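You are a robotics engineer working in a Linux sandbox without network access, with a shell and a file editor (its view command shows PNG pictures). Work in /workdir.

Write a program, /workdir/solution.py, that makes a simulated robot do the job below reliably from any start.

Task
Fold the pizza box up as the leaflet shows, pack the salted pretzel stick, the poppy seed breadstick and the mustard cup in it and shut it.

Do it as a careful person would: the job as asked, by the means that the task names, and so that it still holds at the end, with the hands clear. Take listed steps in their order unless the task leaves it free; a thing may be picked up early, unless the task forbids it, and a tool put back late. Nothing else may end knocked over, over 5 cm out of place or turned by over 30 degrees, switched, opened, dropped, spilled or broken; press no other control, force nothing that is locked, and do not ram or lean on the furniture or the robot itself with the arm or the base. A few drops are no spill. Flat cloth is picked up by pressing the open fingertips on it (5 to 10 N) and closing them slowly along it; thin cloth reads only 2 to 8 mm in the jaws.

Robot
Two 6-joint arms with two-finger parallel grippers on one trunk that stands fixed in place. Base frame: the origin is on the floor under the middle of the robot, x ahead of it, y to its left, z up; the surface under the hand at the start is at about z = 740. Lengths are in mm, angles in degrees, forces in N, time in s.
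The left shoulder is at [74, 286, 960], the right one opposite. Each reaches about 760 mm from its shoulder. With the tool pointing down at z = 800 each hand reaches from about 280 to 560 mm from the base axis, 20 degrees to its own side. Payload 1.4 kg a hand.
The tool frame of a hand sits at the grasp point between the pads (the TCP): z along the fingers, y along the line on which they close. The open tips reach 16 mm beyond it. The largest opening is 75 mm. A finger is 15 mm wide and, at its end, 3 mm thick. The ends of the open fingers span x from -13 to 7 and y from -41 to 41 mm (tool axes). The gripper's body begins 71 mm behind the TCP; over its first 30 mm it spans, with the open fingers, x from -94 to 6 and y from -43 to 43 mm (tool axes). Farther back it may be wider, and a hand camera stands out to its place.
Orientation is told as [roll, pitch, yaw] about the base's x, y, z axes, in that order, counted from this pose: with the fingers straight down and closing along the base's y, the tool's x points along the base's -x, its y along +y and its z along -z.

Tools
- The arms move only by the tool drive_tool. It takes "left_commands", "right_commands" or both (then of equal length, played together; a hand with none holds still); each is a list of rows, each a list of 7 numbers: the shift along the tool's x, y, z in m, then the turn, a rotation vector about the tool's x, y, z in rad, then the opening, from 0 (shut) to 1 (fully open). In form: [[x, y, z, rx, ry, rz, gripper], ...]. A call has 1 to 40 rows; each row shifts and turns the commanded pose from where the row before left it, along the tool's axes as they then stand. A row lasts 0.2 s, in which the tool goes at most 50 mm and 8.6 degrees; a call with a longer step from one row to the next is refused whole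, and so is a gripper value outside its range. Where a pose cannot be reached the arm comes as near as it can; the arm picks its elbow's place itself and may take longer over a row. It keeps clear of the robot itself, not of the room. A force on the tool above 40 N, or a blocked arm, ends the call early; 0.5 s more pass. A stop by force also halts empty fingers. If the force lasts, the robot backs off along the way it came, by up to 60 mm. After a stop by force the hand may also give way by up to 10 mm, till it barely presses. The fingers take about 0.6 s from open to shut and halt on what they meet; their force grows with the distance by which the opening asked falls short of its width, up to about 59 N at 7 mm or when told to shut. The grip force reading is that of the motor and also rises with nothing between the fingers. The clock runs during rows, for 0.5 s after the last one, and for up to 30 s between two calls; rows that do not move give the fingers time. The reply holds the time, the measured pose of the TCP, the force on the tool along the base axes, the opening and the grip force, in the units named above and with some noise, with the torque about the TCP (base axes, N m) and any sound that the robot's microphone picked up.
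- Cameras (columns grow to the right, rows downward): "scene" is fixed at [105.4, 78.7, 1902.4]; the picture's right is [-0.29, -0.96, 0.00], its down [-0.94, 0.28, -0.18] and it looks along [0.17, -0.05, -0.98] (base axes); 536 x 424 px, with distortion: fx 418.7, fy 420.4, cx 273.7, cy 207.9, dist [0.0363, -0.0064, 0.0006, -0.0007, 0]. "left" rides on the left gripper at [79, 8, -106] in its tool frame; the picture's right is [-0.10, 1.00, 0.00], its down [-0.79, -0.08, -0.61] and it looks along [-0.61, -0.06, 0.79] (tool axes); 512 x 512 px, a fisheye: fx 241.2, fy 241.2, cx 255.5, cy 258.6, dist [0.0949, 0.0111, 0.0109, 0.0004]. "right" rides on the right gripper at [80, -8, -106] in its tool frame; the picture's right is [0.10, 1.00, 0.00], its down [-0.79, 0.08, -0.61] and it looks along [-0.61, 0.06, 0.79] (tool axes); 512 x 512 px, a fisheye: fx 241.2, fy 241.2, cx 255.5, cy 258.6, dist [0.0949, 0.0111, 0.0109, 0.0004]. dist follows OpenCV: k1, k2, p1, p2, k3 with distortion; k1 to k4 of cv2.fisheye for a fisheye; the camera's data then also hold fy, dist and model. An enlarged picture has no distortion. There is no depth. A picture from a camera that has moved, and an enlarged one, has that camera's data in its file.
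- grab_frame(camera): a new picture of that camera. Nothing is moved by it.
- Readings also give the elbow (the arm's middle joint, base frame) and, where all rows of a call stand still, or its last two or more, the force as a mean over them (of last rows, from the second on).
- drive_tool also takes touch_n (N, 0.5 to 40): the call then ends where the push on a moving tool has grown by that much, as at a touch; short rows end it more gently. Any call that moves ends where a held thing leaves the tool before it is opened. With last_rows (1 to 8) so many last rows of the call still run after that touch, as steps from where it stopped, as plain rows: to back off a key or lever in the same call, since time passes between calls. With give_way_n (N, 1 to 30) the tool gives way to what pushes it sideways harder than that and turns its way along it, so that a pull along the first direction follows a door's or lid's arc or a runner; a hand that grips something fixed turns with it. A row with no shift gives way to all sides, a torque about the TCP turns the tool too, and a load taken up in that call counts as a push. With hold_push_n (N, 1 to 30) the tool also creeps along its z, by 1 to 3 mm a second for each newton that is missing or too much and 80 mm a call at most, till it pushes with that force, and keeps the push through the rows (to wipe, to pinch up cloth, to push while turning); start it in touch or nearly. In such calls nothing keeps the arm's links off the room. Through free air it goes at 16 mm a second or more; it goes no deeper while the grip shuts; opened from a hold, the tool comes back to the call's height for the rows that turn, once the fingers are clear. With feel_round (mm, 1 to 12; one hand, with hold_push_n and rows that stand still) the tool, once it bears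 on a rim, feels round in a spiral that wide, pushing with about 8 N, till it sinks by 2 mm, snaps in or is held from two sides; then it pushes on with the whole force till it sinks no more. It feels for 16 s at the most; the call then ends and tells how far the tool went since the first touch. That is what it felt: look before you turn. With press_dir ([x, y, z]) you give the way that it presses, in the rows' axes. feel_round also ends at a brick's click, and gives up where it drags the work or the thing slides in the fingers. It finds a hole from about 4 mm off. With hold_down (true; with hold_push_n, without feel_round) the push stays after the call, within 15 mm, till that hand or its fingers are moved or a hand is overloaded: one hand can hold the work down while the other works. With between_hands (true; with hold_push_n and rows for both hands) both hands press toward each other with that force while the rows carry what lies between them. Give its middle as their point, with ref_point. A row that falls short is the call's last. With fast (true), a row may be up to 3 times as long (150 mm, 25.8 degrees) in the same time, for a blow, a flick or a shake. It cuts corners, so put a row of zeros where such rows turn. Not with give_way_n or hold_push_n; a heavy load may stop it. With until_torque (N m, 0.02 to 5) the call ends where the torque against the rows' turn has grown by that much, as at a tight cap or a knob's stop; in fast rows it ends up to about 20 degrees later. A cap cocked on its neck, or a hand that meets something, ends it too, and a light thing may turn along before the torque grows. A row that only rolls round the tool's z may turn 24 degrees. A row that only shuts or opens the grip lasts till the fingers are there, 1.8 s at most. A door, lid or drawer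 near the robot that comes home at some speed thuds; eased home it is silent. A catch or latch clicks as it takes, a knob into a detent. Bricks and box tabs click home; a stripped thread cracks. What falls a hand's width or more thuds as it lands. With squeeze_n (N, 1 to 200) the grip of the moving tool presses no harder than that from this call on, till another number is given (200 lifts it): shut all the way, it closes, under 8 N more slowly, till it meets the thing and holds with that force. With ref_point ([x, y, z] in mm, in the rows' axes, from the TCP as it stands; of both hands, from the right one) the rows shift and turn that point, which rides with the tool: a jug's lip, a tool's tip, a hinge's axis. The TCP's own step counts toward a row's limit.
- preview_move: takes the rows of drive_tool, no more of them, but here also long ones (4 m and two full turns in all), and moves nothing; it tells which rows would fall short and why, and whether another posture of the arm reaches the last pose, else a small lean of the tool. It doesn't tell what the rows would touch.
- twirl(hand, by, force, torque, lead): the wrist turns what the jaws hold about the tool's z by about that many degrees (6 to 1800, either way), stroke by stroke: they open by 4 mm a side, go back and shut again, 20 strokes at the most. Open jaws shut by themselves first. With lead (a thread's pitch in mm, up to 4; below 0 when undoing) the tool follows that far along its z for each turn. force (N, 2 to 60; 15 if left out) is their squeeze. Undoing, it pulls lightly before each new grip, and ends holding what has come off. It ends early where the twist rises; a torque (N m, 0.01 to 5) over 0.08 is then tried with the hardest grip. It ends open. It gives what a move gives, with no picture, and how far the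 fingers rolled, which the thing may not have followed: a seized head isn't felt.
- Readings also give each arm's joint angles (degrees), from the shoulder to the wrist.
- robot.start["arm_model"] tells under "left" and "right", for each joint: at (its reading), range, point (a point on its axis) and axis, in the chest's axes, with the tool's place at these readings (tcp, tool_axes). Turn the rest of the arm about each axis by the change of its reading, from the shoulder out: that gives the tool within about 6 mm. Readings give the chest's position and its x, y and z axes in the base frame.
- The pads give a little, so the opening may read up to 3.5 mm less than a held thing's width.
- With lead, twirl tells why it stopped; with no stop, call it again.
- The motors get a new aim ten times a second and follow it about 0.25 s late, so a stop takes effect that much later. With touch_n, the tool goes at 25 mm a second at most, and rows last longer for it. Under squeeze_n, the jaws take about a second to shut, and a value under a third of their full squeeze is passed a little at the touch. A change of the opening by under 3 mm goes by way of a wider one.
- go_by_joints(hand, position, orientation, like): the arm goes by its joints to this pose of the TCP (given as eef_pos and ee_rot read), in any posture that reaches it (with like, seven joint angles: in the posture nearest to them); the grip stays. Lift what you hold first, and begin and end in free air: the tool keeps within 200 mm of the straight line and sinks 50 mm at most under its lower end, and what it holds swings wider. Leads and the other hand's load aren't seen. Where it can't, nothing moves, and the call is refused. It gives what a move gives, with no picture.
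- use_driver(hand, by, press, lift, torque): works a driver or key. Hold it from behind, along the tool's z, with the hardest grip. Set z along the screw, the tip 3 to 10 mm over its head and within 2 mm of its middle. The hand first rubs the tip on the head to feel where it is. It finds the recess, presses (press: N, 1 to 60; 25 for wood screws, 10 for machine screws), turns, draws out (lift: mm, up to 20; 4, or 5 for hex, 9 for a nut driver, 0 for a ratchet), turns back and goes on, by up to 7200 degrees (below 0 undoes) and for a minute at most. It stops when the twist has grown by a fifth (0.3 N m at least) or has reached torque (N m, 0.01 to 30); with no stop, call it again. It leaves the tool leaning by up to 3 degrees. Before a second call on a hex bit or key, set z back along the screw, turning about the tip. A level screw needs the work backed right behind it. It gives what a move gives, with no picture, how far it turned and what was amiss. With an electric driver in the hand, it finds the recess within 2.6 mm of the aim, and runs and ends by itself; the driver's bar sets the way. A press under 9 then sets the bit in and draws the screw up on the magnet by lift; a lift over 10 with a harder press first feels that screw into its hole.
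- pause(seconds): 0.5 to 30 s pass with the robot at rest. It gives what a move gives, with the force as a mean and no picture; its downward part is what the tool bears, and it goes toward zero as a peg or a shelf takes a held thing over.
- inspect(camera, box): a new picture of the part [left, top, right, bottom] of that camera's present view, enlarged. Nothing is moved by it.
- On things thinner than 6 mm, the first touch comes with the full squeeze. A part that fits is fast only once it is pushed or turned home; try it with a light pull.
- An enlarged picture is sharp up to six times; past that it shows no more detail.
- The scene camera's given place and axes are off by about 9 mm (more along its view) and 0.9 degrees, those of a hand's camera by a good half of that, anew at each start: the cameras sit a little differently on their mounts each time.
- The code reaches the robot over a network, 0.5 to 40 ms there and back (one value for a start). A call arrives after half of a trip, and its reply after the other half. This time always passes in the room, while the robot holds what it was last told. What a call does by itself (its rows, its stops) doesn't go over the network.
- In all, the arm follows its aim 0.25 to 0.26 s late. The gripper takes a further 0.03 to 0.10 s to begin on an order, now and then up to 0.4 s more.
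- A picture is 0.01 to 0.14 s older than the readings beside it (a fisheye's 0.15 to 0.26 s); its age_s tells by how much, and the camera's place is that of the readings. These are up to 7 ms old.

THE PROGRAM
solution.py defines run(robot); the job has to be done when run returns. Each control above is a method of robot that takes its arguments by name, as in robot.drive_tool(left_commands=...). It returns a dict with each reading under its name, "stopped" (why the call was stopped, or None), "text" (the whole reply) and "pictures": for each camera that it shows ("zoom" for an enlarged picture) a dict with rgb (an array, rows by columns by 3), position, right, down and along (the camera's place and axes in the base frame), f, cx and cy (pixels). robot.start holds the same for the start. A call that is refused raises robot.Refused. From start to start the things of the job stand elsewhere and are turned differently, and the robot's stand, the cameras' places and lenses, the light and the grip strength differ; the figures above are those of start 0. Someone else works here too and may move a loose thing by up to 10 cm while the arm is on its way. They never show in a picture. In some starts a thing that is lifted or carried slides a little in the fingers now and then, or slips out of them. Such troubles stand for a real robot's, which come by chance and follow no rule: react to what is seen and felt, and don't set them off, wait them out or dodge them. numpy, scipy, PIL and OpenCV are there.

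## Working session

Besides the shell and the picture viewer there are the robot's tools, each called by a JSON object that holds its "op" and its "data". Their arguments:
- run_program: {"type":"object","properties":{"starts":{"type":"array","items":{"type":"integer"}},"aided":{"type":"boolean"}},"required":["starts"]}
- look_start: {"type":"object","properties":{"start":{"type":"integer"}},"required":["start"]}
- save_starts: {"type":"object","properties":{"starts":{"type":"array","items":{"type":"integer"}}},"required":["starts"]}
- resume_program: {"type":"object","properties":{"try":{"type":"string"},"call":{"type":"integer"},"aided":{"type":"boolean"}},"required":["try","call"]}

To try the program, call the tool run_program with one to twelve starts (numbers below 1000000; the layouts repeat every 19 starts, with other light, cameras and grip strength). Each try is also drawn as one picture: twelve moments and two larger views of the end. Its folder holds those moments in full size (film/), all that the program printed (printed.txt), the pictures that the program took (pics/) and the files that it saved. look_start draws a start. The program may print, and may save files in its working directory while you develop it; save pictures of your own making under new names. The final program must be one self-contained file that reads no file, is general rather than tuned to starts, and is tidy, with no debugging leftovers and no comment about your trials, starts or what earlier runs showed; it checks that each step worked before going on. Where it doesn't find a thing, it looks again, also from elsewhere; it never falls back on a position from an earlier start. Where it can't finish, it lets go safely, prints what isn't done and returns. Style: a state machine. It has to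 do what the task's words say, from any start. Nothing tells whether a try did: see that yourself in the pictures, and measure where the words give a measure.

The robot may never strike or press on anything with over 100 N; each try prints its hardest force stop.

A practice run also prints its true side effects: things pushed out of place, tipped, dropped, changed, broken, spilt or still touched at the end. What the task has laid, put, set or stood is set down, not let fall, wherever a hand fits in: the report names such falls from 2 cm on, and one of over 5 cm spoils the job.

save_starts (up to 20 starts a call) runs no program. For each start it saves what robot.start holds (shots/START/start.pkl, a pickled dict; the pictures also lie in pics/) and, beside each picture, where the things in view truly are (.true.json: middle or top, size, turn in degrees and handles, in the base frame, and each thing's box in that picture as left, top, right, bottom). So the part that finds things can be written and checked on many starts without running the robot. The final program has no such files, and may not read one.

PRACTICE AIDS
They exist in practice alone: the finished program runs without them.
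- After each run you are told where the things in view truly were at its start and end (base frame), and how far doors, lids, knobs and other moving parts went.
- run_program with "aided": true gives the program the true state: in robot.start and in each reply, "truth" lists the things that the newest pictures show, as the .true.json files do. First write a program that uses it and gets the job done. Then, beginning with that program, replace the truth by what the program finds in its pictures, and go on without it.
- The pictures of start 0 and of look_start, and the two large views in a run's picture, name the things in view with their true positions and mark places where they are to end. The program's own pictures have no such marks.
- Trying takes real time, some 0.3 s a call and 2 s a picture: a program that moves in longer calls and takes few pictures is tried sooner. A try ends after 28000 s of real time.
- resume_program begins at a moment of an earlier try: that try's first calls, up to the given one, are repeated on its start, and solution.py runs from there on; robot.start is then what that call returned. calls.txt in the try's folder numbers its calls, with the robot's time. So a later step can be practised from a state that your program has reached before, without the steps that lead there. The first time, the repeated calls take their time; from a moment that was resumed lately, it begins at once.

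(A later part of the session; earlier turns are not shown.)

```bash
cd /workdir && cat src/c_box.py src/d_sight.py
```

```text
# ---------------------------------------------------------------- the blank

def mirrored(polygon):
    return [(-u, v) for u, v in polygon][::-1]


def symmetric(half):
    return half + mirrored(half)


# Box frame: u across the blank and away from the robot, v toward the lid, z up from the table.
Panel = namedtuple('Panel', 'parent pivot out outline')
WALL = 51.5
SIDE = [(96.5, -99.5), (148, -99.5), (148, 99.5), (96.5, 99.5)]
FRONT_EAR = [(99.5, -159), (135, -159), (146, -138), (146, -98.2), (99.5, -98.2)]
BACK_EAR = [(100.5, 98.2), (146, 98.2), (146, 137), (136, 157), (100.5, 157)]
WING = [(92.2, 158.5), (101, 161), (110, 166.5), (119, 176), (126.5, 187), (136, 206), (136, 323), (92.2, 340)]
PANELS = {
    'base': Panel(None, ZERO, Y, symmetric([(96.5, -101.5), (96.5, 101.5)])),
    'far side': Panel('base', 96.5 * X, X, SIDE),
    'near side': Panel('base', -96.5 * X, -X, mirrored(SIDE)),
    'far front ear': Panel('far side', -98.2 * Y, -Y, FRONT_EAR),
    'near front ear': Panel('near side', -98.2 * Y, -Y, mirrored(FRONT_EAR)),
    'far back ear': Panel('far side', 98.2 * Y, Y, BACK_EAR),
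    'near back ear': Panel('near side', 98.2 * Y, Y, mirrored(BACK_EAR)),
    'front wall': Panel('base', -101.5 * Y, -Y, symmetric([(98, -152.7), (98, -101.5)])),
    'wall top': Panel('front wall', -152.7 * Y, -Y, symmetric([(94.5, -159.6), (94.5, -152.7)])),
    'inner wall': Panel('wall top', -159.6 * Y, -Y,
                        symmetric([(36, -210), (39, -213), (68, -213), (71, -210), (91, -210), (94, -159.6)])),
    'back wall': Panel('base', 101.5 * Y, Y, symmetric([(97, 101.5), (97, 152.5)])),
    'lid': Panel('back wall', 152.5 * Y, Y, symmetric([(92.2, 152.5), (92.2, 345.5)])),
    'far wing': Panel('lid', 92.2 * X, X, WING),
    'near wing': Panel('lid', -92.2 * X, -X, mirrored(WING)),
    'flap': Panel('lid', 345.5 * Y, Y, symmetric([(88, 345.5), (75.5, 390)])),
}
SIDES, WINGS = ('near side', 'far side'), ('near wing', 'far wing')


class Box:
    """Pose of the blank on the table, how far it is tipped up about its front crease, and each crease's angle."""

    def __init__(self, x, y, yaw, angles=None, tip=0.0):
        self.pose = vec(x, y, yaw)
        self.angles = angles or dict.fromkeys(PANELS, 0.0)
        self.tip = tip
        self.lid_side = 1 if cosd(yaw) > 0 else -1
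        level, pivot = rz(yaw) * vec(self.lid_side, 1, 1), PANELS['front wall'].pivot + 1.5 * Z
        self.axes = level @ rx(tip)
        self.origin = vec(x, y, TABLE) + (level - self.axes) @ pivot

    def moved(self, change):
        return Box(*(self.pose + change), self.angles, self.tip)

    def folded(self, angles):
        return Box(*self.pose, {**self.angles, **angles}, self.tip)

    def tipped(self, tip):
        return Box(*self.pose, self.angles, tip)

    def unmirrored(self, x, y, yaw):
        """A pose of this box as it would be with the lid on the left, or the other way round."""
        return x, y * self.lid_side, wrap(yaw if self.lid_side > 0 else 180 - yaw)

    def near(self, other, slack):
        x, y, yaw = other.pose - self.pose
        return (abs(vec(x, y, wrap(yaw))) < slack).all()

    def lid_angle(self):
        return self.angles['back wall'] + self.angles['lid']

    def frames(self):
        """For each panel, the rotation and shift that take it from the flat blank to its place in the box frame."""
        frames = {}
        for name, panel in PANELS.items():
            R, t = frames.get(panel.parent, (np.eye(3), 1.5 * Z))
            fold = turn(cross(panel.out, Z) * self.angles[name])
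            frames[name] = R @ fold, t + R @ (panel.pivot - fold @ panel.pivot)
        return frames

    def place(self, flat, owner):
        """Where points of the flat blank are in the box frame; owner numbers their panels."""
        R, t = map(np.array, zip(*self.frames().values()))
        return np.einsum('nij,...nj->...ni', R[owner], flat) + t[owner]

    def hinge(self, name, along=0.0):
        """A point of a crease, the way to the panel's free edge, and the way in which it folds."""
        panel = PANELS[name]
        R, t = self.frames()[name]
        return R @ (panel.pivot + along * abs(cross(panel.out, Z))) + t, R @ panel.out, R[:, 2]

    def world(self, point):
        return self.origin + np.asarray(point) @ self.axes.T

    def local(self, point):
        return (point - self.origin) @ self.axes

    def goal(self, point, fingers, camera, width, pad=None, depth=0.0, force=ZERO, opening=None, step=30):
        """Goal that puts a fingertip at a point; pad picks the finger on that side, depth a place up its pad."""
        R = axes(self.axes @ fingers, self.axes @ camera)
        at = vec(1, 0 if pad is None else np.sign(R[:, 1] @ self.axes @ pad) * width / 2, TIP - depth)
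        return Goal(self.world(point) - R @ at, R, width if opening is None else opening, self.axes @ force, at, step)


def draw_blank():
    """Map of the flat blank with the number of the panel at each millimetre."""
    chart = np.full((620, 320), -1, np.int16)
    for number, panel in enumerate(PANELS.values()):
        cv2.fillPoly(chart, [np.int32((np.array(panel.outline) + (160, 220)) * 16)], number, shift=4)
    return chart


def panel_at(flat, chart=draw_blank()):
    return chart[np.clip(flat[..., 1] + 220.5, 0, 619).astype(int), np.clip(flat[..., 0] + 160.5, 0, 319).astype(int)]


def trace_rims():
    """Points all round each panel, the way out of the panel there, and the panel's number."""
    rows = []
    for number, panel in enumerate(PANELS.values()):
        corners = [vec(*corner, 0) for corner in panel.outline]
        for a, b in zip(corners, corners[1:] + corners[:1]):
            count = max(1, round(norm(b - a) / 6))
            rows += [(a + (b - a) * (i + .5) / count, cross(unit(b - a), Z), number) for i in range(count)]
    return map(np.array, zip(*rows))


RIM, RIM_OUT, RIM_PANEL = trace_rims()
RIM_NEIGHBOUR = np.where(panel_at(RIM + RIM_OUT * 1.1) < 0, -1, panel_at(RIM + RIM_OUT * 2))


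def moving_with(names):
    """For each panel, whether it moves with one of these creases."""
    moves = {None: False}
    for name, panel in PANELS.items():
        moves[name] = name in names or moves[panel.parent]
    return np.array([moves[name] for name in PANELS])


def first_hit(box, eye, points):
    """At what share of the way from the eye to each point (box frame) the first panel lies."""
    nearest = np.full(points.shape[:-1], np.inf)
    for number, (R, t) in enumerate(box.frames().values()):
        start, way = (eye - t) @ R, (points - eye) @ R
        share = -start[2] / (way[..., 2] + 1e-9)
        hit = (share > 0) & (panel_at(start + way * share[..., None]) == number)
        nearest[hit] = np.minimum(nearest, share)[hit]
    return nearest


# ---------------------------------------------------------------- seeing the box

def sample(layer, pixels):
    flat = pixels.reshape(-1, pixels.shape[-2], 2).astype('f4')
    values = cv2.remap(layer.astype('f4', copy=False), flat, None, cv2.INTER_LINEAR)
    return values.reshape(pixels.shape[:-1] + layer.shape[2:])


class View:
    """A picture, the place of its camera, and which of its pixels show card or table."""

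    def __init__(self, picture, cast=(0, 0)):
        self.p = vec(*picture['position'])
        self.R = camera_axes(picture)
        self.f = vec(picture['f'], picture.get('fy', picture['f']))
        self.centre = vec(picture['cx'], picture['cy'])
        self.dist = picture.get('dist', np.zeros(4))
        self.fisheye = picture.get('model') == 'fisheye'
        self.image = cv2.GaussianBlur(picture['rgb'].astype('f4'), (0, 0), .7)
        red, green, blue = np.log(self.image + 4).transpose(2, 0, 1)
        self.redness, self.yellowness = red - green - cast[0], green - blue - cast[1]
        self.warmth = self.image[..., 0] - .7 * self.image[..., 1]
        self.sort(self.image.max(2) > 18)

    def sort(self, seen):
        self.seen = seen
        self.card = np.float32(seen & (self.redness > .06) & (self.redness + self.yellowness > .4))
        self.table = np.float32(seen & (self.redness < -.15) & (self.yellowness > -.2))
        self.ground = np.maximum(self.table, (seen & (self.image[..., 1] > 75)) - self.card)
        self.vote = self.card * np.clip(self.image[..., 0] / 25 - 1.4, 0, 1) - .5 * (self.table + self.ground)

    def hide_hand(self, p, R, width):
        """Leaves out the pixels that show the camera's own hand."""
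        solids = [[(x, y, z) for x in (12, -40, -94) for y in (-56, 0, 56) for z in (-64, -100, -140)]]
        for side in (1, -1):
            finger = ((6, -1, 17), (6, 4, 17), (-5, -1, 17), (8, -1, -71), (8, 27, -62), (8, 24, -46), (-77, -1, -71))
            solids.append([(x, side * (y + width / 2), z) for x, y, z in finger])
        hand = np.zeros(self.seen.shape, np.uint8)
        for solid in solids:
            cv2.fillConvexPoly(hand, cv2.convexHull(np.int32(self.pixels(p + np.array(solid) @ R.T))), 1)
        self.sort(self.seen & (cv2.dilate(hand, np.ones((5, 5), np.uint8)) == 0))

    def moved(self, change):
        view = copy(self)
        view.p, view.R = self.p + change[:3], turn(change[3:]) @ self.R
        return view

    def pixels(self, points):
        ray = (points - self.p) @ self.R
        off_axis = np.hypot(ray[..., 0], ray[..., 1]) + 1e-9
        angle = np.minimum(np.arctan2(off_axis, ray[..., 2]), 1.35 if self.fisheye else 1.0)
        radius, terms = (angle, self.dist[:4]) if self.fisheye else (np.tan(angle), self.dist[:2])
        radius = radius * np.polyval([*terms[::-1], 1], radius ** 2)
        return ray[..., :2] * (radius / off_axis)[..., None] * self.f + self.centre


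# Rim points by number, the shift from each to the card's surface, their pixels, the way across the edge
# in the picture, and whether the edge has no card behind it.
Edges = namedtuple('Edges', 'index shift pixel across outer')


def some(edges, chosen):
    return Edges(*(part[chosen] for part in edges))


def expected_edges(view, box):
    """The edges that a box in this state would show."""
    eye = box.local(view.p)
    point, beyond, above = box.place(np.array([RIM, RIM + RIM_OUT, RIM + Z]), RIM_PANEL)
    out, normal = beyond - point, above - point
    aside = np.cross(np.cross(normal, out), point - eye)
    aside /= np.linalg.norm(aside, axis=1)[:, None]
    straight, one, other = first_hit(box, eye, np.array([point, point + 5 * aside, point - 5 * aside]))
    outer = np.isinf(one) != np.isinf(other)
    aside[np.isfinite(one)] *= -1
    cut = RIM_NEIGHBOUR < 0
    bent = (RIM_NEIGHBOUR < RIM_PANEL) & (outer | (vec(*box.angles.values())[RIM_PANEL] > 30))
    shift = aside * (outer * np.where(cut, 1.5 * abs((aside * normal).sum(1)), 1.4))[:, None]
    pixel, ahead, past = view.pixels(box.world(point + shift + np.array([0 * out, np.cross(normal, out), aside])))
    across = (ahead - pixel)[:, ::-1] * (1, -1)
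    across *= (np.sign((across * (past - pixel)).sum(1)) / (np.linalg.norm(across, axis=1) + 1e-9))[:, None]
    shown = (cut | bent) & ((1 - straight) * np.linalg.norm(point - eye, axis=1) < 3) & (sample(view.seen, pixel) > .9)
    return Edges(np.flatnonzero(shown), shift[shown], pixel[shown], across[shown], outer[shown])


def find_edges(view, edges, reach):
    """Those of the expected edges that the picture shows within reach pixels, at the pixels where it does."""
    steps = np.arange(-reach - 6, reach + 6.1, .5)
    if not len(edges.index):
        return edges
    line = edges.pixel[:, None] + edges.across[:, None] * steps[:, None]
    card = sample(view.card, line)
    behind = np.where(edges.outer[:, None], sample(view.ground, line), card)
    slope = np.where(edges.outer[:, None], -np.gradient(sample(view.warmth, line), axis=1),
                     .5 * abs(np.gradient(sample(view.image[..., 0], line), axis=1)))
    middle = np.arange(12, len(steps) - 12)
    suits = sum(card[:, middle - k] for k in range(4, 10)) * sum(behind[:, middle + k] for k in range(5, 11)) > 25
    strength = suits * slope[:, middle]
    best = (strength * np.exp(-.5 * (steps[middle] / reach) ** 2)).argmax(1)
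    rows, near = np.arange(len(best)), middle[best][:, None] + np.arange(-4, 5)
    weight = slope[rows[:, None], near]
    weight = np.maximum(weight - .3 * weight.max(1)[:, None], 1e-9)
    offset = (weight * steps[near]).sum(1) / weight.sum(1)
    found = strength[rows, best] > 1.2
    return some(edges._replace(pixel=edges.pixel + edges.across * offset[:, None]), found)


def edge_misses(view, box, edges):
    point = box.world(box.place(RIM[edges.index], RIM_PANEL[edges.index]) + edges.shift)
    return ((view.pixels(point) - edges.pixel) * edges.across).sum(1)


def settle(misses, weight, start, spread, scale):
    """A few robust Gauss-Newton steps; spread tells how far from zero each unknown is likely to be."""
    x = start
    for _ in range(3):
        miss = misses(x)
        J = np.column_stack([(misses(x + .01 * step) - miss) / .01 for step in np.eye(len(x))])
        change = np.zeros(len(x))
        for _ in range(6):
            trust = weight / (1 + ((miss + J @ change) / scale) ** 2) / (2 * scale) ** 2
            change = -np.linalg.solve((J.T * trust) @ J + np.diag(spread ** -2.0),
                                      (J.T * trust) @ miss + x / spread ** 2)
        x = x + change
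        if abs(change).max() < 1:
            break
    return x


def fit(box, views, reaches, creases=(), ignored=(), box_slack=(30, 30, 8), camera_slack=(.8, .2)):
    """Box and views, shifted and folded so that the edges agree.

    creases tells by about how much each may change; the panels that move with the ignored ones do not count.
    """
    spread = np.r_[box_slack, [creases[name] for name in creases], np.tile(np.repeat(camera_slack, 3), len(views))]
    counts = ~moving_with(ignored)[RIM_PANEL]

    def state(x):
        angles = {name: box.angles[name] + change for name, change in zip(creases, x[3:])}
        nudges = x[3 + len(creases):].reshape(-1, 6)
        return box.moved(x[:3]).folded(angles), [view.moved(nudge) for view, nudge in zip(views, nudges)]

    def misses(x):
        guess, cameras = state(x)
        return np.concatenate([edge_misses(view, guess, edges) for view, edges in zip(cameras, found)])

    unknowns = np.zeros(len(spread))
    for reach in reaches:
        now, moved = state(unknowns)
        found = [find_edges(view, expected_edges(view, now), reach) for view in moved]
        inner = .05 * (len(creases) > 0 and reach < 7)
        weight = np.concatenate([np.where(edges.outer, 1, inner) * counts[edges.index] for edges in found])
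        unknowns = settle(misses, weight, unknowns, spread, reach / 5)
    return state(unknowns)


def agreement(box, views, ignored=()):
    """Share of the box's outline, where not hidden, that the pictures confirm."""
    confirmed, visible = 0, 12
    for view in views:
        edges = expected_edges(view, box)
        edges = some(edges, edges.outer & ~moving_with(ignored)[RIM_PANEL[edges.index]])
        if len(edges.index):
            sides = edges.pixel + np.multiply.outer((-4, 4), edges.across)
            visible += (sample(view.card + view.ground, sides).min(0) > .5).sum()
            confirmed += (abs(edge_misses(view, box, find_edges(view, edges, 3))) < 2.5).sum()
    return confirmed / visible


def coverage(box, views):
    """By how many pixels the box covers more card than table."""
    score, rim = 0.0, box.world(box.place(RIM, RIM_PANEL))
    for view in views:
        pixels, cover = np.int32(view.pixels(rim) * 4), np.zeros(view.vote[::2, ::2].shape, np.uint8)
        for number in range(len(PANELS)):
            cv2.fillPoly(cover, [pixels[RIM_PANEL == number]], 1, shift=3)
        score += 4 * view.vote[::2, ::2][cover > 0].sum()
    return score


def likeness(box, views):
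    """The coverage, and more for each cut edge that shows against other card."""
    score = coverage(box, views)
    for view in views:
        edges = expected_edges(view, box)
        edges = some(edges, ~edges.outer & (RIM_NEIGHBOUR[edges.index] < 0))
        if len(edges.index):
            line = np.log(sample(view.image[..., 0], edges.pixel + np.multiply.outer((-2.5, 0, 2.5), edges.across)) + 15)
            score += 150 * (np.minimum(np.ptp(line, axis=0), .25) - .1).sum()
    return score


def search(box, views, shift, swing, ignored=()):
    """The pose, up to shift mm and swing degrees away, at which the box covers most card and has least around it."""
    flat = np.mgrid[-140:141:28, -200:381:29, 0:1].reshape(3, -1).T.astype(float)
    flat = flat[(panel_at(flat) >= 0) & ~moving_with(ignored)[panel_at(flat)]]
    inside = box.place(flat, panel_at(flat))
    around = box.place(RIM + 14 * RIM_OUT, RIM_PANEL)[::4]
    around = around[np.isinf(first_hit(box, 1e4 * Z, around)) & (around[:, 2] < 5)]
    signs = np.r_[np.ones(len(inside)), -.5 * np.ones(len(around))]
    shifts = np.mgrid[-shift:shift + 1:15, -shift:shift + 1:15, 0:1].reshape(3, -1).T
    changes = []
    for yaw in range(-swing, swing + 1, 6):
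        points = box.moved(yaw * Z).world(np.vstack([inside, around])) + shifts[:, None]
        score = sum(sample(view.vote, view.pixels(points)) for view in views) @ signs
        changes.append((score.max(), *shifts[score.argmax(), :2], yaw))
    return box.moved(max(changes)[1:])


# The flat blank as one picture shows it, the view placed to suit it, and how well the two agree.
Sighting = namedtuple('Sighting', 'box view agreement')


def sight_blank(view, guess, shift, swing):
    box = fit(search(guess, [view], shift, swing), [view], (20, 12))[0]
    views = fit(box, [view], (30, 20, 10, 5, 3, 3), box_slack=(1e-3,) * 3, camera_slack=(25, 5))[1]
    return Sighting(box, views[0], agreement(box, views))


def colour_cast(view, blank):
    """By how much the flat blank looks redder and yellower than card does in white light."""
    pixels = view.pixels(blank.world(np.mgrid[-60:60:5, -70:300:5, 3:4].reshape(3, -1).T))
    colours = sample(np.dstack([view.redness, view.yellowness]), pixels)[sample(view.seen, pixels) > .9]
    return np.median(np.vstack([colours - (.21, .36), (0, 0)]), axis=0)


def find_blank(view):
    sightings = (sight_blank(view, Box(420, 0, yaw), 270, 60) for yaw in (0, 180))
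    return max(sightings, key=lambda sighting: sighting.agreement)


def follow(box, views, unsure):
    """The state near to this one that looks most like the views; unsure lists the angles that some creases may have."""
    loose = {side: 4 for side in SIDES if box.angles[side] > 5 and box.angles['inner wall'] < 80}
    box = fit(box, views, (14, 8, 4), loose, unsure, box_slack=(8, 8, 3))[0]
    if not unsure:
        return box
    creases = {**dict.fromkeys(SIDES if 'front wall' in unsure else loose, 4), **dict.fromkeys(unsure, 10)}

    def refined(options, score):
        options = sorted(options, key=lambda option: score(option, views))[-2:]
        fits = [fit(option, views, (12, 6, 3), creases, box_slack=(3, 3, 1))[0] for option in options]
        return [(likeness(option, views), option) for option in fits]

    results = refined([box], coverage)
    if len(unsure) > 1:
        mixes = np.random.default_rng(0).permutation(list(product(*unsure.values())))[:400]
        results += refined([box.folded(dict(zip(unsure, mix))) for mix in mixes], coverage)
    for name, angles in unsure.items():
        box = max(results, key=itemgetter(0))[1]
        results += refined([box.folded({name: angle}) for angle in angles], likeness)
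    return max(results, key=itemgetter(0))[1]


def track(box, views, unsure):
    """The box as the views show it, also if it has been moved; None if they do not show it."""
    options = [follow(box, views, unsure)]
    if agreement(options[0], views) < .75:
        options.append(follow(search(box, views, 135, 36, unsure), views, unsure))
    best = max(options, key=lambda option: coverage(option, views))
    return best if agreement(best, views) > .45 else None
```

```bash
cd /workdir && cat src/e_survey.py src/f_things.py
```

```text
# ---------------------------------------------------------------- calibration and free table

# Joint offsets, sag, the shoulder's shift and turn, the camera's shift and turn.
CAL_SPREAD = np.repeat([2, 3, .05, .2, 8, 1, 6, .5], [5, 1, 2, 2, 3, 3, 3, 3])
FINGERTIP_FRAME = [135, 150, 375, 390]


def find_fingertips(view):
    """Pixels of the two open fingertips in an enlarged picture with card behind them."""
    colour = view.image[:290] @ vec(1, 0, -1)
    count, labels = cv2.connectedComponents(np.uint8(colour < .55 * np.median(colour)))
    tips = []
    for number in range(1, count):
        rows, columns = np.nonzero(labels == number)
        if len(rows) > 900 and rows[-1] == len(colour) - 1 and rows[0] > 60:
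            tips.append((columns[rows <= rows[20]].mean(), rows[:20].mean()))
    return np.array(sorted(tips))


def sighting_weight(sighting):
    """Matrix that turns a miss in a sighted camera's place and turn into standard deviations."""
    box, view, _ = sighting
    edges = find_edges(view, expected_edges(view, box), 3)
    J = np.array([edge_misses(view.moved(step), box, edges) - edge_misses(view, box, edges) for step in np.eye(6)])
    covariance = np.linalg.inv(J @ J.T + 1e-4 * np.eye(6)) + np.diag(np.repeat([.5, .12], 3) ** 2)
    return np.linalg.inv(np.linalg.cholesky(covariance))


def calibrate(box, shots, fingertips):
    """Fits both arms to the camera places that the blank gave; returns the blank, the fits and each shot's miss.

    shots holds each arm's (joint readings, sighting), fingertips its (enlarged view, pixels, opening).
    """
    weights = np.array([sighting_weight(sighting) for arm in shots for _, sighting in shots[arm]])

    def cals(x):
        return [(arm, arm.cal + change) for arm, change in zip(shots, x[3:].reshape(len(shots), -1))]

    def camera_misses(x):
        guess, rows = box.moved(x[:3]), []
        for arm, cal in cals(x):
            for q, (blank, view, _) in shots[arm]:
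                p, R = arm.camera(cal, *true_pose(arm.hand, cal, q))
                rows.append(np.r_[guess.world(blank.local(view.p)) - p, turn_of(guess.axes @ blank.axes.T @ view.R @ R.T)])
        return np.einsum('nij,nj->ni', weights, rows)

    def misses(x):
        rows = [camera_misses(x)]
        for arm, cal in cals(x):
            view, pixels, width = fingertips[arm]
            view.p, view.R = arm.camera(cal, ZERO, np.eye(3))
            rows.append((view.pixels(vec(4.5, 0, 15.3) + np.outer((-1, 1), Y) * (width / 2 + 2.2)) - pixels) / .7)
        return np.concatenate(rows, axis=None)

    spread = np.r_[30, 30, 8, np.tile(CAL_SPREAD, len(shots))]
    unknowns = np.zeros(len(spread))
    for scale in (30, 3):
        unknowns = settle(misses, (2 * scale) ** 2, unknowns, spread, scale)
    return box.moved(unknowns[:3]), cals(unknowns), np.linalg.norm(camera_misses(unknowns), axis=1)


class Table:
    """How much free table there is around each place; the air before its near edge counts as free."""

    CELL, CORNER = 5, vec(0, -700)

    def __init__(self, blank, sightings):
        grid = np.moveaxis(np.mgrid[0:900:self.CELL, -700:700:self.CELL, TABLE:TABLE + 1][..., 0], 0, -1)
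        free = cv2.dilate(np.uint8(panel_at(blank.local(grid)) >= 0), np.ones((5, 5), np.uint8)) > 0
        for box, view, _ in sightings:
            free |= sample(view.table, view.pixels(box.world(blank.local(grid)))) > .9
        edge = (free[:, 80:-80].mean(1) > .7).argmax()
        free[:edge + 2] = True
        self.edge = edge * self.CELL
        self.room = cv2.distanceTransform(cv2.medianBlur(np.uint8(free), 3), cv2.DIST_L2, 3).T * self.CELL

    def spot(self, box, x, y, yaw):
        """The box standing clear of everything, as near as may be to a pose that is told for a lid on the left."""
        wish = Box(*box.unmirrored(x, y, yaw), box.angles)
        rim = box.place(RIM, RIM_PANEL)[::3]
        rim = rim[rim[:, 2] < 60]
        rim = np.vstack([rim, [vec(u, rim[:, 1].min() - 22, 0) for u in (-10, 15, 40)]])
        shifts = np.array(list(product(range(-40, 41, 4), range(-100, 101, 5), [0])), float)
        choices = []
        for swing in range(-12, 13, 3):
            points = wish.moved(swing * Z).world(rim) + shifts[:, None]
            crowding = np.maximum(16 - sample(self.room, (points[..., :2] - self.CORNER) / self.CELL), 0)
            overhang = np.maximum(self.edge + 45 - x - shifts[:, 0], 0)
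            cost = (crowding ** 2).sum(1) / 40 + overhang + shifts ** 2 @ vec(15, 30, 1) ** -2 + (swing / 6) ** 2
            choices.append((cost.min(), *shifts[cost.argmin(), :2], swing))
        return wish.moved(min(choices)[1:])


# ---------------------------------------------------------------- the things to pack

# Place across the tray, size, grip force, and the side of the table on which to look first.
Thing = namedtuple('Thing', 'name u length width squeeze side')
PRETZEL = Thing('salted pretzel stick', 50, 150, 37, 4, -1)
POPPY = Thing('poppy seed breadstick', 1, 150, 37, 4, -1)
CUP = Thing('mustard cup', -55, 53, 53, 8, 1)
THINGS = PRETZEL, POPPY, CUP
BOARD = 12

# Middle of a thing's foot, and the way in which it is longest.
Find = namedtuple('Find', 'foot axis')
# A held thing, the goals for taking it and setting it down, and the box that these were planned for.
Load = namedtuple('Load', 'thing pick place box')


def in_tray(box, points):
    return abs(box.local(points)[..., :2]).max(-1) < 92


def well_placed(thing, find, box):
    """Whether a thing lies in the tray with room left for the other things, the wings and the flap."""
    ends = box.local(find.foot + np.outer((-.5, .5), find.axis) * (thing.length - thing.width))
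    return (abs(ends[:, :2] - (thing.u, 2)) < (12, 72)).all()


def plan_grasp(arm, thing, find, box):
    """Goals for taking a thing and for setting it down in the tray, with the fingers as upright as the reach allows."""
    axis = arm.outward(find.foot) if thing is CUP else find.axis
    headings = (rz(20 * arm.side * box.lid_side) @ X, X) if thing is CUP else (Y, -Y)
    leans = sorted(product(range(-35, 36, 5), range(-15, 16, 3)), key=lambda lean: abs(lean[0]) + 3 * abs(lean[1]))

    def on(foot, heading, along, across):
        R = axes(-Z, -heading) @ ry(-along) @ rx(across)
        depth = 10 - (thing.width / 2 + 11) * abs(sind(across)) - 4 * abs(sind(along))
        return Goal(foot + 14.5 * Z - R @ vec(-1, 0, TIP - depth), R, 0, step=10)

    def room(goal):
        return min(arm.aim(raised(goal, lift))[1] for lift in (0, 80))

    for lean in leans:
        pick = max((on(find.foot, heading, *lean) for heading in (axis, -axis)), key=room)
        place = max((on(box.world(vec(thing.u, 2, 3)), box.axes @ heading, *lean) for heading in headings), key=room)
        if min(room(pick), room(place)) > 3:
            return pick, place
    raise GiveUp(f'the {thing.name} is out of reach')


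def outside(thing, yaw):
    """Map, in cells of 2 mm, of the distance outside a thing's outline."""
    along, across, _ = np.tensordot(rz(-yaw), np.mgrid[-90:91:2, -90:91:2, 0:1][..., 0], 1)
    return np.hypot(np.maximum(abs(along) - (thing.length - thing.width) / 2, 0), across) - thing.width / 2


def mean_over(layer, cells):
    return cv2.filter2D(np.float32(layer), -1, np.float32(cells / cells.sum()), borderType=cv2.BORDER_CONSTANT)


def morphed(layer, how, size):
    return cv2.morphologyEx(np.float32(layer), how, cv2.getStructuringElement(cv2.MORPH_ELLIPSE, (size, size)))


def rate_stick(view, pixels, thing, seen, on_card):
    """For each heading, a map of how much each place looks like the middle of this stick."""
    brown = seen * sample(view.redness - .5 * np.clip(view.yellowness, .3, .9) > .12, pixels)
    brown = morphed(morphed(brown, cv2.MORPH_OPEN, 2), cv2.MORPH_CLOSE, 11)
    light = np.where(seen, np.log(sample(view.image[..., 0], pixels) + 15), 6)
    bright = seen * (morphed(light, cv2.MORPH_TOPHAT, 25) > .25)
    for palest in .35, .7:
        golden = sample(view.card * np.clip((view.redness + view.yellowness - palest) / .3, 0, 1), pixels)
        crust = np.maximum(brown, golden * np.where(on_card, bright * (thing is POPPY), seen)) + .15 * ~seen
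        for yaw in range(0, 180, 2):
            distance = outside(thing, yaw)
            kind = (mean_over(brown, distance < -3) > .3) == (thing is PRETZEL)
            yield yaw, kind * (mean_over(crust, distance < 0) - mean_over(crust, abs(distance - 4) < 4))


def rate_cup(view, pixels, thing, seen, on_card):
    """A map of how much each place looks like the middle of a white label in a yellow ring, with no white around it."""
    yellow = seen * sample(view.yellowness - 3 * abs(view.redness - .05) > .25, pixels)
    white = seen * sample((abs(view.redness) < .2) & (abs(view.yellowness) < .4), pixels)
    table, distance = sample(view.table, pixels), outside(thing, 0)
    ring, label = mean_over(morphed(yellow, cv2.MORPH_DILATE, 3), abs(distance + 2.5) < 2), mean_over(white, distance < -5)
    patch = np.where(seen, 1 - table, .4)
    alone = mean_over(patch, distance < 0) - mean_over(patch * (1 - yellow), abs(distance - 5) < 5)
    yield 0, np.where(on_card, np.minimum(ring, label), alone * np.minimum(np.minimum(ring, label) * 4, .8 + .2 * label))


def find_thing(view, thing, box):
    """Where a view shows a thing on the table, on the board or in the tray; None if it does not."""
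    height = (30 if thing is CUP else 14) * Z
    grid = np.moveaxis(np.mgrid[-340:340:2, -340:340:2, 0:1][..., 0], 0, -1) + vec(*view.p[:2], TABLE + 6) + height
    pixels, share = view.pixels(grid), first_hit(box, box.local(view.p), box.local(grid))
    on_card = in_tray(box, grid) & (share > 1)
    beside_box = (morphed(np.isfinite(share), cv2.MORPH_DILATE, 9) == 0) & (grid[..., 0] > 120)
    seen = (sample(view.seen, pixels) > .9) & (on_card | beside_box)
    rates = (rate_cup if thing is CUP else rate_stick)(view, pixels, thing, seen, on_card)
    score, cell, yaw = max((rate.max(), np.unravel_index(rate.argmax(), rate.shape), yaw) for yaw, rate in rates)
    SCORES.append(score)
    if score < .5:
        return None
    on_table = mean_over(sample(view.table, pixels), abs(outside(thing, yaw) - 8) < 4)[cell] > .5
    level = TABLE + (3 if on_card[cell] else 0 if on_table else BOARD)
    ray = grid[cell] - view.p
    return Find(view.p + ray * (level + height[2] - view.p[2]) / ray[2] - height, rz(yaw) @ X)


SCORES = []
```

```bash
cd /workdir && sed -n 1,330p src/g_hands.py
```

```text
# ---------------------------------------------------------------- handwork

# Poses from which a hand sights the blank: the fingertips' x, their way toward the hand's own side and their
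# height, the lean of the fingers in these first two directions, and the camera's bearing.
SURVEY = [(390, 60, 160, 0, -.2, 0), (290, 60, 260, .3, -.4, 0), (300, 40, 100, .1, -.3, -40),
          (340, 30, 110, -.15, -1, 0), (440, 60, 110, .35, -.3, 10), (380, 100, 110, .05, .55, 0),
          (390, 110, 130, .1, .25, 60), (450, 130, 100, 0, -.35, 90), (290, 110, 100, -.1, -.1, 90),
          (350, 170, 240, .2, -.4, 130)]
# The way of the finger that rolls the inner wall down: its v and z, the opening, the tilt, and its force in v and z.
ROLL = [(-65, 79, 53, 43, 3, 0), (-60, 69, 51, 31, 2.5, -1.5), (-58, 58, 49, 18, 1.5, -4), (-58, 50, 48, 9, 0, -8),
        (-61, 42, 46, 6, -2, -10), (-66, 33, 40, 4, -3, -9), (-73, 25, 32, 2, -2, -6), (-80, 19, 24, 0, -1, -4),
        (-80, 12, 24, 0, 0, -4), (-80, 7, 24, 0, 0, -4)]
LOOKOUTS = [(370, 430), (470, 480), (260, 340), (480, 320), (300, 570)]


def between(first, last, step):
    """Evenly spaced values after the first and up to the last."""
    return np.linspace(first, last, int(abs(last - first) / step) + 2)[1:]


def on_front_wall(box, opening=0, lift=0, press=0, **how):
    return box.goal(vec(5, -98, 22 + lift), .4 * X - Z, -X, opening, force=-Z * press, **how)


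class Hands(Body):
    """The single looks, holds and folds that the job is made of."""

    def __init__(self, robot):
        super().__init__(robot)
        self.box = self.table = self.front = self.rear = None
        self.unsure = {}
        self.holding = {}
        self.pressing = []

    # Looking

    def picture(self, camera, cast=(0, 0)):
        return View(self.ask('grab_frame', camera=camera)['pictures'][camera], cast)

    def view(self, arm):
        view, pose = self.picture(arm.hand, arm.cast), arm.pose()
        view.p, view.R = arm.camera(arm.cal, *pose)
        view.hide_hand(*pose, arm.width)
        return view

    def go(self, goals):
        """Takes arms through free air to these goals and lets them come to rest."""
        self.move({arm: [arm.within_reach(goal)._replace(step=FREE)] * 3 for arm, goal in goals.items()})

    def free_arms(self):
        return [arm for arm in self.arms.values() if arm not in self.holding]

    def park(self, *arms):
        self.go({arm: Goal(vec(230, arm.side * 480, 1030), axes(-Z, rz(arm.side * 30) @ -X), OPEN) for arm in arms})

    def sight_from(self, arm, poses):
        frame, shots = Box(0, np.clip(self.box.world(40 * Y)[1], -60, 60), 90 - 90 * arm.side), []
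        casts = []
        for *point, ahead, aside, bearing in poses:
            self.go({arm: frame.goal(point, vec(ahead, aside, -1), rz(-bearing) @ -X, 0)})
            view = self.view(arm)
            shots.append((arm.q, sight_blank(view, self.box, 90, 12)))
            casts.append(arm.cast + colour_cast(view, self.box))
            arm.cast = np.median(casts, axis=0)
        return [(q, sighting) for q, sighting in shots if sighting.agreement > .65]

    def sight_fingertips(self, arm):
        for v in sorted((0, 60, 240), key=lambda v: abs(self.box.world(v * Y)[1] - 100 * arm.side)):
            self.go({arm: self.box.goal(vec(-50, v, 55), -Z, -X, OPEN)})
            view = View(self.ask('inspect', camera=arm.hand, box=FINGERTIP_FRAME)['pictures']['zoom'])
            pixels = find_fingertips(view)
            if len(pixels) == 2:
                return view, pixels, arm.width
        raise Upset(f'the {arm.hand} fingertips are not in sight')

    def look(self, *arms):
        """Brings the box's pose and the creases last worked on up to date."""
        box = track(self.box, [self.view(arm) for arm in arms], self.unsure)
        if not box:
            raise Lost('the box is not in sight')
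        self.box, self.unsure = box, {}

    def look_over_box(self):
        box = self.box
        u = np.clip(box.pose[0], 330, 420) - box.pose[0]
        goals = {self.front: box.goal(vec(u, -140, 160), vec(0, .25, -1), -X, 0),
                 self.rear: box.goal(vec(u, 140, 160), vec(0, -.25, -1), -X, 0)}
        if box.angles['back wall'] > 12:
            goals[self.rear] = box.goal(vec(u + 40, 230, 300), vec(.1, -.3, -1), -X, 0)
        goals = {arm: goal for arm, goal in goals.items() if arm not in self.holding}
        self.go(goals)
        if not self.holding and any(arm.adrift for arm in goals):
            self.resync()
        self.look(*goals)

    def expect(self, name, angle, lowest, highest):
        """Notes the angle at which a crease should come to rest, and the range in which to look for it."""
        self.box = self.box.folded({name: angle})
        self.unsure[name] = np.arange(lowest, highest + 1, 6.0)

    # Holding

    def hold(self, arm, point, fingers, force, bias=ZERO, slack=10):
        """Presses the shut fingertips on a point of the box."""
        def above(lift, **how):
            return self.box.goal(point + lift * Z, fingers, -X, 0, **how)

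        fingers = arm.within_reach(above(75)).R[:, 2] @ self.box.axes
        self.move({arm: [above(75, step=FREE), above(7, step=20), above(0, step=2), above(0, force=-Z * force),
                         above(0, force=bias - Z * force)]})
        if abs(arm.lag()[2]) > slack:
            raise Upset(f'the {arm.hand} hand did not land where it should')
        self.pressing.append(arm)

    def release(self, arm, way=75 * Z):
        self.pressing = [other for other in self.pressing if other is not arm]
        eased = arm.goal._replace(p=arm.pose()[0], force=ZERO, step=20)
        self.move({arm: [eased, arm.within_reach(eased._replace(p=eased.p + way))]})

    def grip(self, arm, goal, thickness=3):
        """Goes to a goal with open fingers and shuts them on card."""
        closing = [goal._replace(opening=thickness + (goal.opening - thickness) * share) for share in (.55, .22, .06)]
        self.move({arm: [goal._replace(step=16), *closing] + [goal._replace(opening=0)] * 2}, squeeze_n=200)
        if not thickness * .3 < arm.width < thickness + 6:
            raise Upset(f'the {arm.hand} hand missed the card')

    def persist(self, goals, **options):
        """Moves the front hand on even where springy card leaves its fingers, while the rear hand holds the box."""
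        ways, pressing = {self.front: goals}, self.rear.goal
        for _ in range(3):
            with suppress(Slip):
                return self.move(ways, **options)
            self.resync()
            ways[self.rear] = [pressing]
        return self.move(ways, **options)

    def drag(self, spot):
        """Slides the flat blank toward a spot under a fingertip of each hand; they go further since they slip."""
        ways = {}
        for arm, v in (self.front, -60), (self.rear, 240):
            point = vec(np.clip(380 - self.box.world(v * Y)[0], -60, 60), v, 3)
            self.hold(arm, point, .1 * X - Z, 7)
            way = spot.world(point) - self.box.world(point)
            pulling = arm.goal._replace(force=way / (norm(way) + 10) * 3.5 - 7 * Z)
            ways[arm] = [pulling, pulling._replace(p=pulling.p + 1.15 * way, step=norm(way) / 12 + .1)]
        self.move(ways)
        self.box = spot
        for arm in ways:
            self.release(arm)

    def carry(self, side, spot):
        """Slides the box to a spot by one of its side walls."""
        def on_wall(box, opening, lift=0, **how):
            hinge, up, _ = box.folded({side: 85}).hinge(side, -45)
            return box.goal(hinge + up * 24 + lift * Z, Y * (.5 if side == 'far side' else .1) - up, -Y, opening, **how)

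        self.park(self.rear)
        self.move({self.front: [on_wall(self.box, 45, 60, step=FREE)]})
        self.grip(self.front, on_wall(self.box, 45))
        self.box = spot
        self.move({self.front: [on_wall(spot, 0, step=12)]})
        self.move({self.front: [on_wall(spot, 45)] * 2 + [on_wall(spot, 45, 60)]})

    def take_box(self):
        """Grips the finished front wall."""
        if self.front not in self.holding:
            self.look_over_box()
            self.park(self.rear)
            self.move({self.front: [on_front_wall(self.box, 50, 80, step=FREE)]})
            self.grip(self.front, on_front_wall(self.box, 50), 10)
            self.holding[self.front] = 'box'

    def swing_box(self, spot, tip):
        """Takes the held box to a spot, tipped on the way so that its lid passes over everything."""
        way = [on_front_wall(box.tipped(tip), lift=3) for box in (self.box, spot)]
        if self.box.near(spot, 8):
            way = []
        self.move({self.front: way + [on_front_wall(spot), on_front_wall(spot, press=5)]})
        self.box = spot

    def leave_box(self):
        self.holding.clear()
        self.move({self.front: [self.front.goal._replace(force=ZERO, opening=40)] * 2})
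        self.release(self.front)

    # Side walls and ears

    def pinch_up(self, side):
        """Starts a flat side wall: one finger pins the base while the other lifts the wall's edge."""
        box, arm = self.box, self.front
        hinge, out, _ = box.folded({side: 0}).hinge(side, -55)
        edge, push = hinge + out * WALL - 1.5 * Z, -17 * Z - 5.5 * out

        def fingers(tilt):
            return out * sind(tilt) - Z * cosd(tilt)

        def at_edge(gap, lift, **how):
            return box.goal(edge + out * gap + lift * Z, fingers(-4), -Y, OPEN, out, **how)

        def pinning(span, tilt, width, lift=0, **how):
            return box.goal(edge - out * span + (3 + lift) * Z, fingers(tilt), -Y, width, -out, **how)

        self.expect(side, 10, 0, 30)
        self.move({arm: [at_edge(6, 60, step=FREE), at_edge(6, 8, step=20), at_edge(6, 0, step=2.7, force=-1.5 * Z),
                         *[at_edge(0, 0, step=3, force=-2 * Z - 4 * out)] * 2, pinning(76, -3.5, OPEN, force=push)]})
        self.move({arm: [pinning(76, -3.5, 73, force=push, opening=0)] * 4}, squeeze_n=14)
        span, way = arm.width + 2, []
        for angle in np.linspace(4, 30, 8):
            x, z = arm.width + WALL * (cosd(angle) - 1), WALL * sind(angle) - 3
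            way.append(pinning(span, atand(z, x), np.hypot(x, z), force=push + out * angle / 12, opening=0))
        if arm.width > 45:
            self.move({arm: way})
            self.wait(2)
        self.move({arm: [pinning(span, 20, OPEN), pinning(span, 20, OPEN, 10), pinning(span, 0, OPEN, 60)]})

    def sweep_over(self, side, lean):
        """Hooks one finger under a started side wall and folds it far over, so that it stays upright."""
        box, arm, start = self.box, self.front, self.box.angles[side]
        hinge, out, _ = box.folded({side: 0}).hinge(side, -45)

        def behind(angle, radius=WALL, gap=0, lift=0, along=0, across=0, **how):
            _, up, inward = box.folded({side: angle}).hinge(side)
            tilt = np.interp(angle, (50, 100), (-12, 0))
            depth = np.interp(angle, (35, 60, 85, 105), (min(20, WALL * sind(start) - 1), 18, 18, 0))
            return box.goal(hinge + up * radius - inward * 1.5 + out * gap + lift * Z,
                            out * sind(tilt) - Z * cosd(tilt) + Y * lean, -Y, 50, out, depth,
                            inward * across - up * along, **how)

        self.expect(side, 80, 0, 96)
        self.move({arm: [behind(start, gap=6, lift=45, step=FREE), behind(start, gap=6, lift=6, step=12),
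                         behind(start, gap=6, step=3), behind(start, along=4.5, step=3)]})
        self.move({arm: [behind(a, along=np.interp(a, (25, 70), (4.5, 0)),
                                across=min(.27 * (a - start), np.interp(a, (50, 75), (5.5, 5))))
                         for a in between(start, 82, 7)]})
        self.move({arm: [behind(a, np.interp(a, (85, 105), (WALL, 40.5)), across=np.interp(a, (90, 135), (5, 7.5)))
                         for a in np.linspace(92, 135, 7)]})
        self.wait(7)
        self.move({arm: [behind(a, 41.5) for a in (130, 115, 100, 85, 70)] + [behind(70, lift=40)]})

    def crease_ear(self, arm, ear):
        """Pushes an ear far over; the push grows where the finger lags."""
        box, start = self.box, max(0, self.box.angles[ear])
        side, end = (1 if 'far' in ear else -1), (1 if 'back' in ear else -1)
        furthest, extra = 145 + 10 * end, 0.0

        def behind(angle, gap=7, lift=0, push=0, **how):
            hinge, along, inward = box.folded({ear: angle}).hinge(ear, side * 128)
            camera = -X - Y * end * (side < 0) * np.interp(angle, (20, 100), (1.2, 0))
            return box.goal(hinge + along * 41 - inward * gap + lift * Z, vec(.15 * (side > 0), -end * .2, -1), camera, 0,
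                            force=inward * push, **how)

        self.expect(ear, 90, 0, 120)
        self.move({arm: [behind(start, 24, 45, step=FREE), behind(start, 24, step=15), behind(start)]})
        for stage in np.array_split(between(start, furthest, 14), 3):
            for _ in range(4):
                self.move({arm: [behind(a, push=min(1.1, (a - start) / 10) + extra) for a in stage]})
                stage = stage[-1:]
                if box.axes @ box.folded({ear: stage[0]}).hinge(ear)[2] @ arm.lag() < 8:
                    break
                extra += .8
        self.wait(4.5 + 1.5 * end)
        self.move({arm: [behind(a) for a in between(furthest, 85, 20)] + [behind(70, lift=45)]})

    # Front wall

    def crease_front_wall(self):
        """Starts the front crease by tipping the tray up while the front wall is held down."""
        box, arm = self.box, self.rear
        hinge, up, _ = box.folded({'near side': 88}).hinge('near side', 55)

        def on_wall(tip, opening=0, lift=0, **how):
            return box.tipped(tip).goal(hinge + up * 24 + lift * Z, rx(-30) @ -up, Y, opening, **how)

        self.expect('front wall', 19, 0, 42)
        self.hold(self.front, vec(-5, -124, 3), vec(.05, .75, -1), 18)
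        self.move({arm: [on_wall(0, 45, 70, step=FREE)]})
        self.grip(arm, on_wall(0, 45))
        self.move({arm: [on_wall(tip, force=3 * Z) for tip in np.linspace(4, 38, 7)]})
        self.wait(6)
        self.move({arm: [on_wall(28), on_wall(20)]})
        self.release(self.front, -120 * self.front.goal.R[:, 2])
        self.move({arm: [on_wall(tip) for tip in (14, 8, 4, 0, 0)] + [on_wall(0, 45)] * 2 + [on_wall(0, 45, 70)]})

    def curl_front_wall(self):
        """Forks the started front wall up, grips the inner wall and creases the wall's top."""
        box, arm, start = self.box, self.front, self.box.angles['front wall']

        def inner_wall(angle, curl):
            return box.folded({'front wall': angle, 'wall top': curl * .94, 'inner wall': curl * .06}).hinge('inner wall')

        def fork(angle, gap=0, lift=0, **how):
            hinge, out, inward = inner_wall(angle, 0)
            force = inward * min(2.6, (angle - start) * .1) - out * np.interp(angle, (20, 50), (2.5, 0))
            return box.goal(hinge + out * 50.4 - inward * 1.5 - Y * gap + lift * Z, rx(min(90 - angle, 40)) @ -Z + .1 * X,
                            -X, 36, -Y, 22, force * (gap == 0), **how)

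        def gripping(angle, curl, push=0, opening=0, back=0):
            hinge, out, _ = inner_wall(angle, curl)
            return box.goal(hinge + out * (back - 6.5), .1 * X - out, -X, opening, force=rx(-angle) @ Z * push, step=12)

        self.expect('front wall', 35, 6, 60)
        self.expect('wall top', 58, 0, 78)
        self.move({arm: [fork(start, 45, 45, step=FREE), fork(start, 14, step=12), fork(start, step=4),
                         *map(fork, between(start, 52, 6))]})
        closing = (24, 30), (14, 20), (12, 10), *[(12, 0)] * 3, *[(0, 0)] * 3
        self.move({arm: [gripping(52, 6, 2.4, opening, back) for opening, back in closing]}, squeeze_n=200)
        if arm.width < 1:
            raise Upset('the fingers missed the inner wall')
        self.move({arm: [gripping(angle, 12, 2) for angle in (60, 68, 76, 84, 88)]})
        self.wait(3)
        for angle, curl in (60, 50), (35, 85), (22, 106):
            self.move({arm: [gripping(angle, curl, -4.5)]})
        self.wait(6)
        self.move({arm: [gripping(30, 90, -2), gripping(40, 68), *[gripping(40, 68, 0, 40)] * 2,
                         gripping(40, 68, 0, 40, 75)]})

    def roll_inner_wall(self):
        """One finger keeps the front wall upright while the other rolls the inner wall down over the ears."""
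        box, arm, start, trim = self.box, self.front, self.box.angles['front wall'], 0.0

        def outside(angle, push=0, back=0, lift=0, **how):
            hinge, up, inward = box.folded({'front wall': angle}).hinge('front wall')
            return box.goal(hinge + up * 41 - inward * 1.5 + rx(53) @ Z * back + lift * Z, rx(53) @ -Z, -X, OPEN, -Y,
                            force=inward * push, **how)

        self.expect('front wall', 89, 35, 95)
        self.expect('wall top', 90, 54, 90)
        self.expect('inner wall', 89, 5, 113)
        self.move({arm: [outside(start, back=100, lift=50, step=FREE), outside(start - 9, back=80),
                         outside(start - 9, step=12)] + [outside(a, (a - start) * .06) for a in np.linspace(start, 80, 7)]})
```

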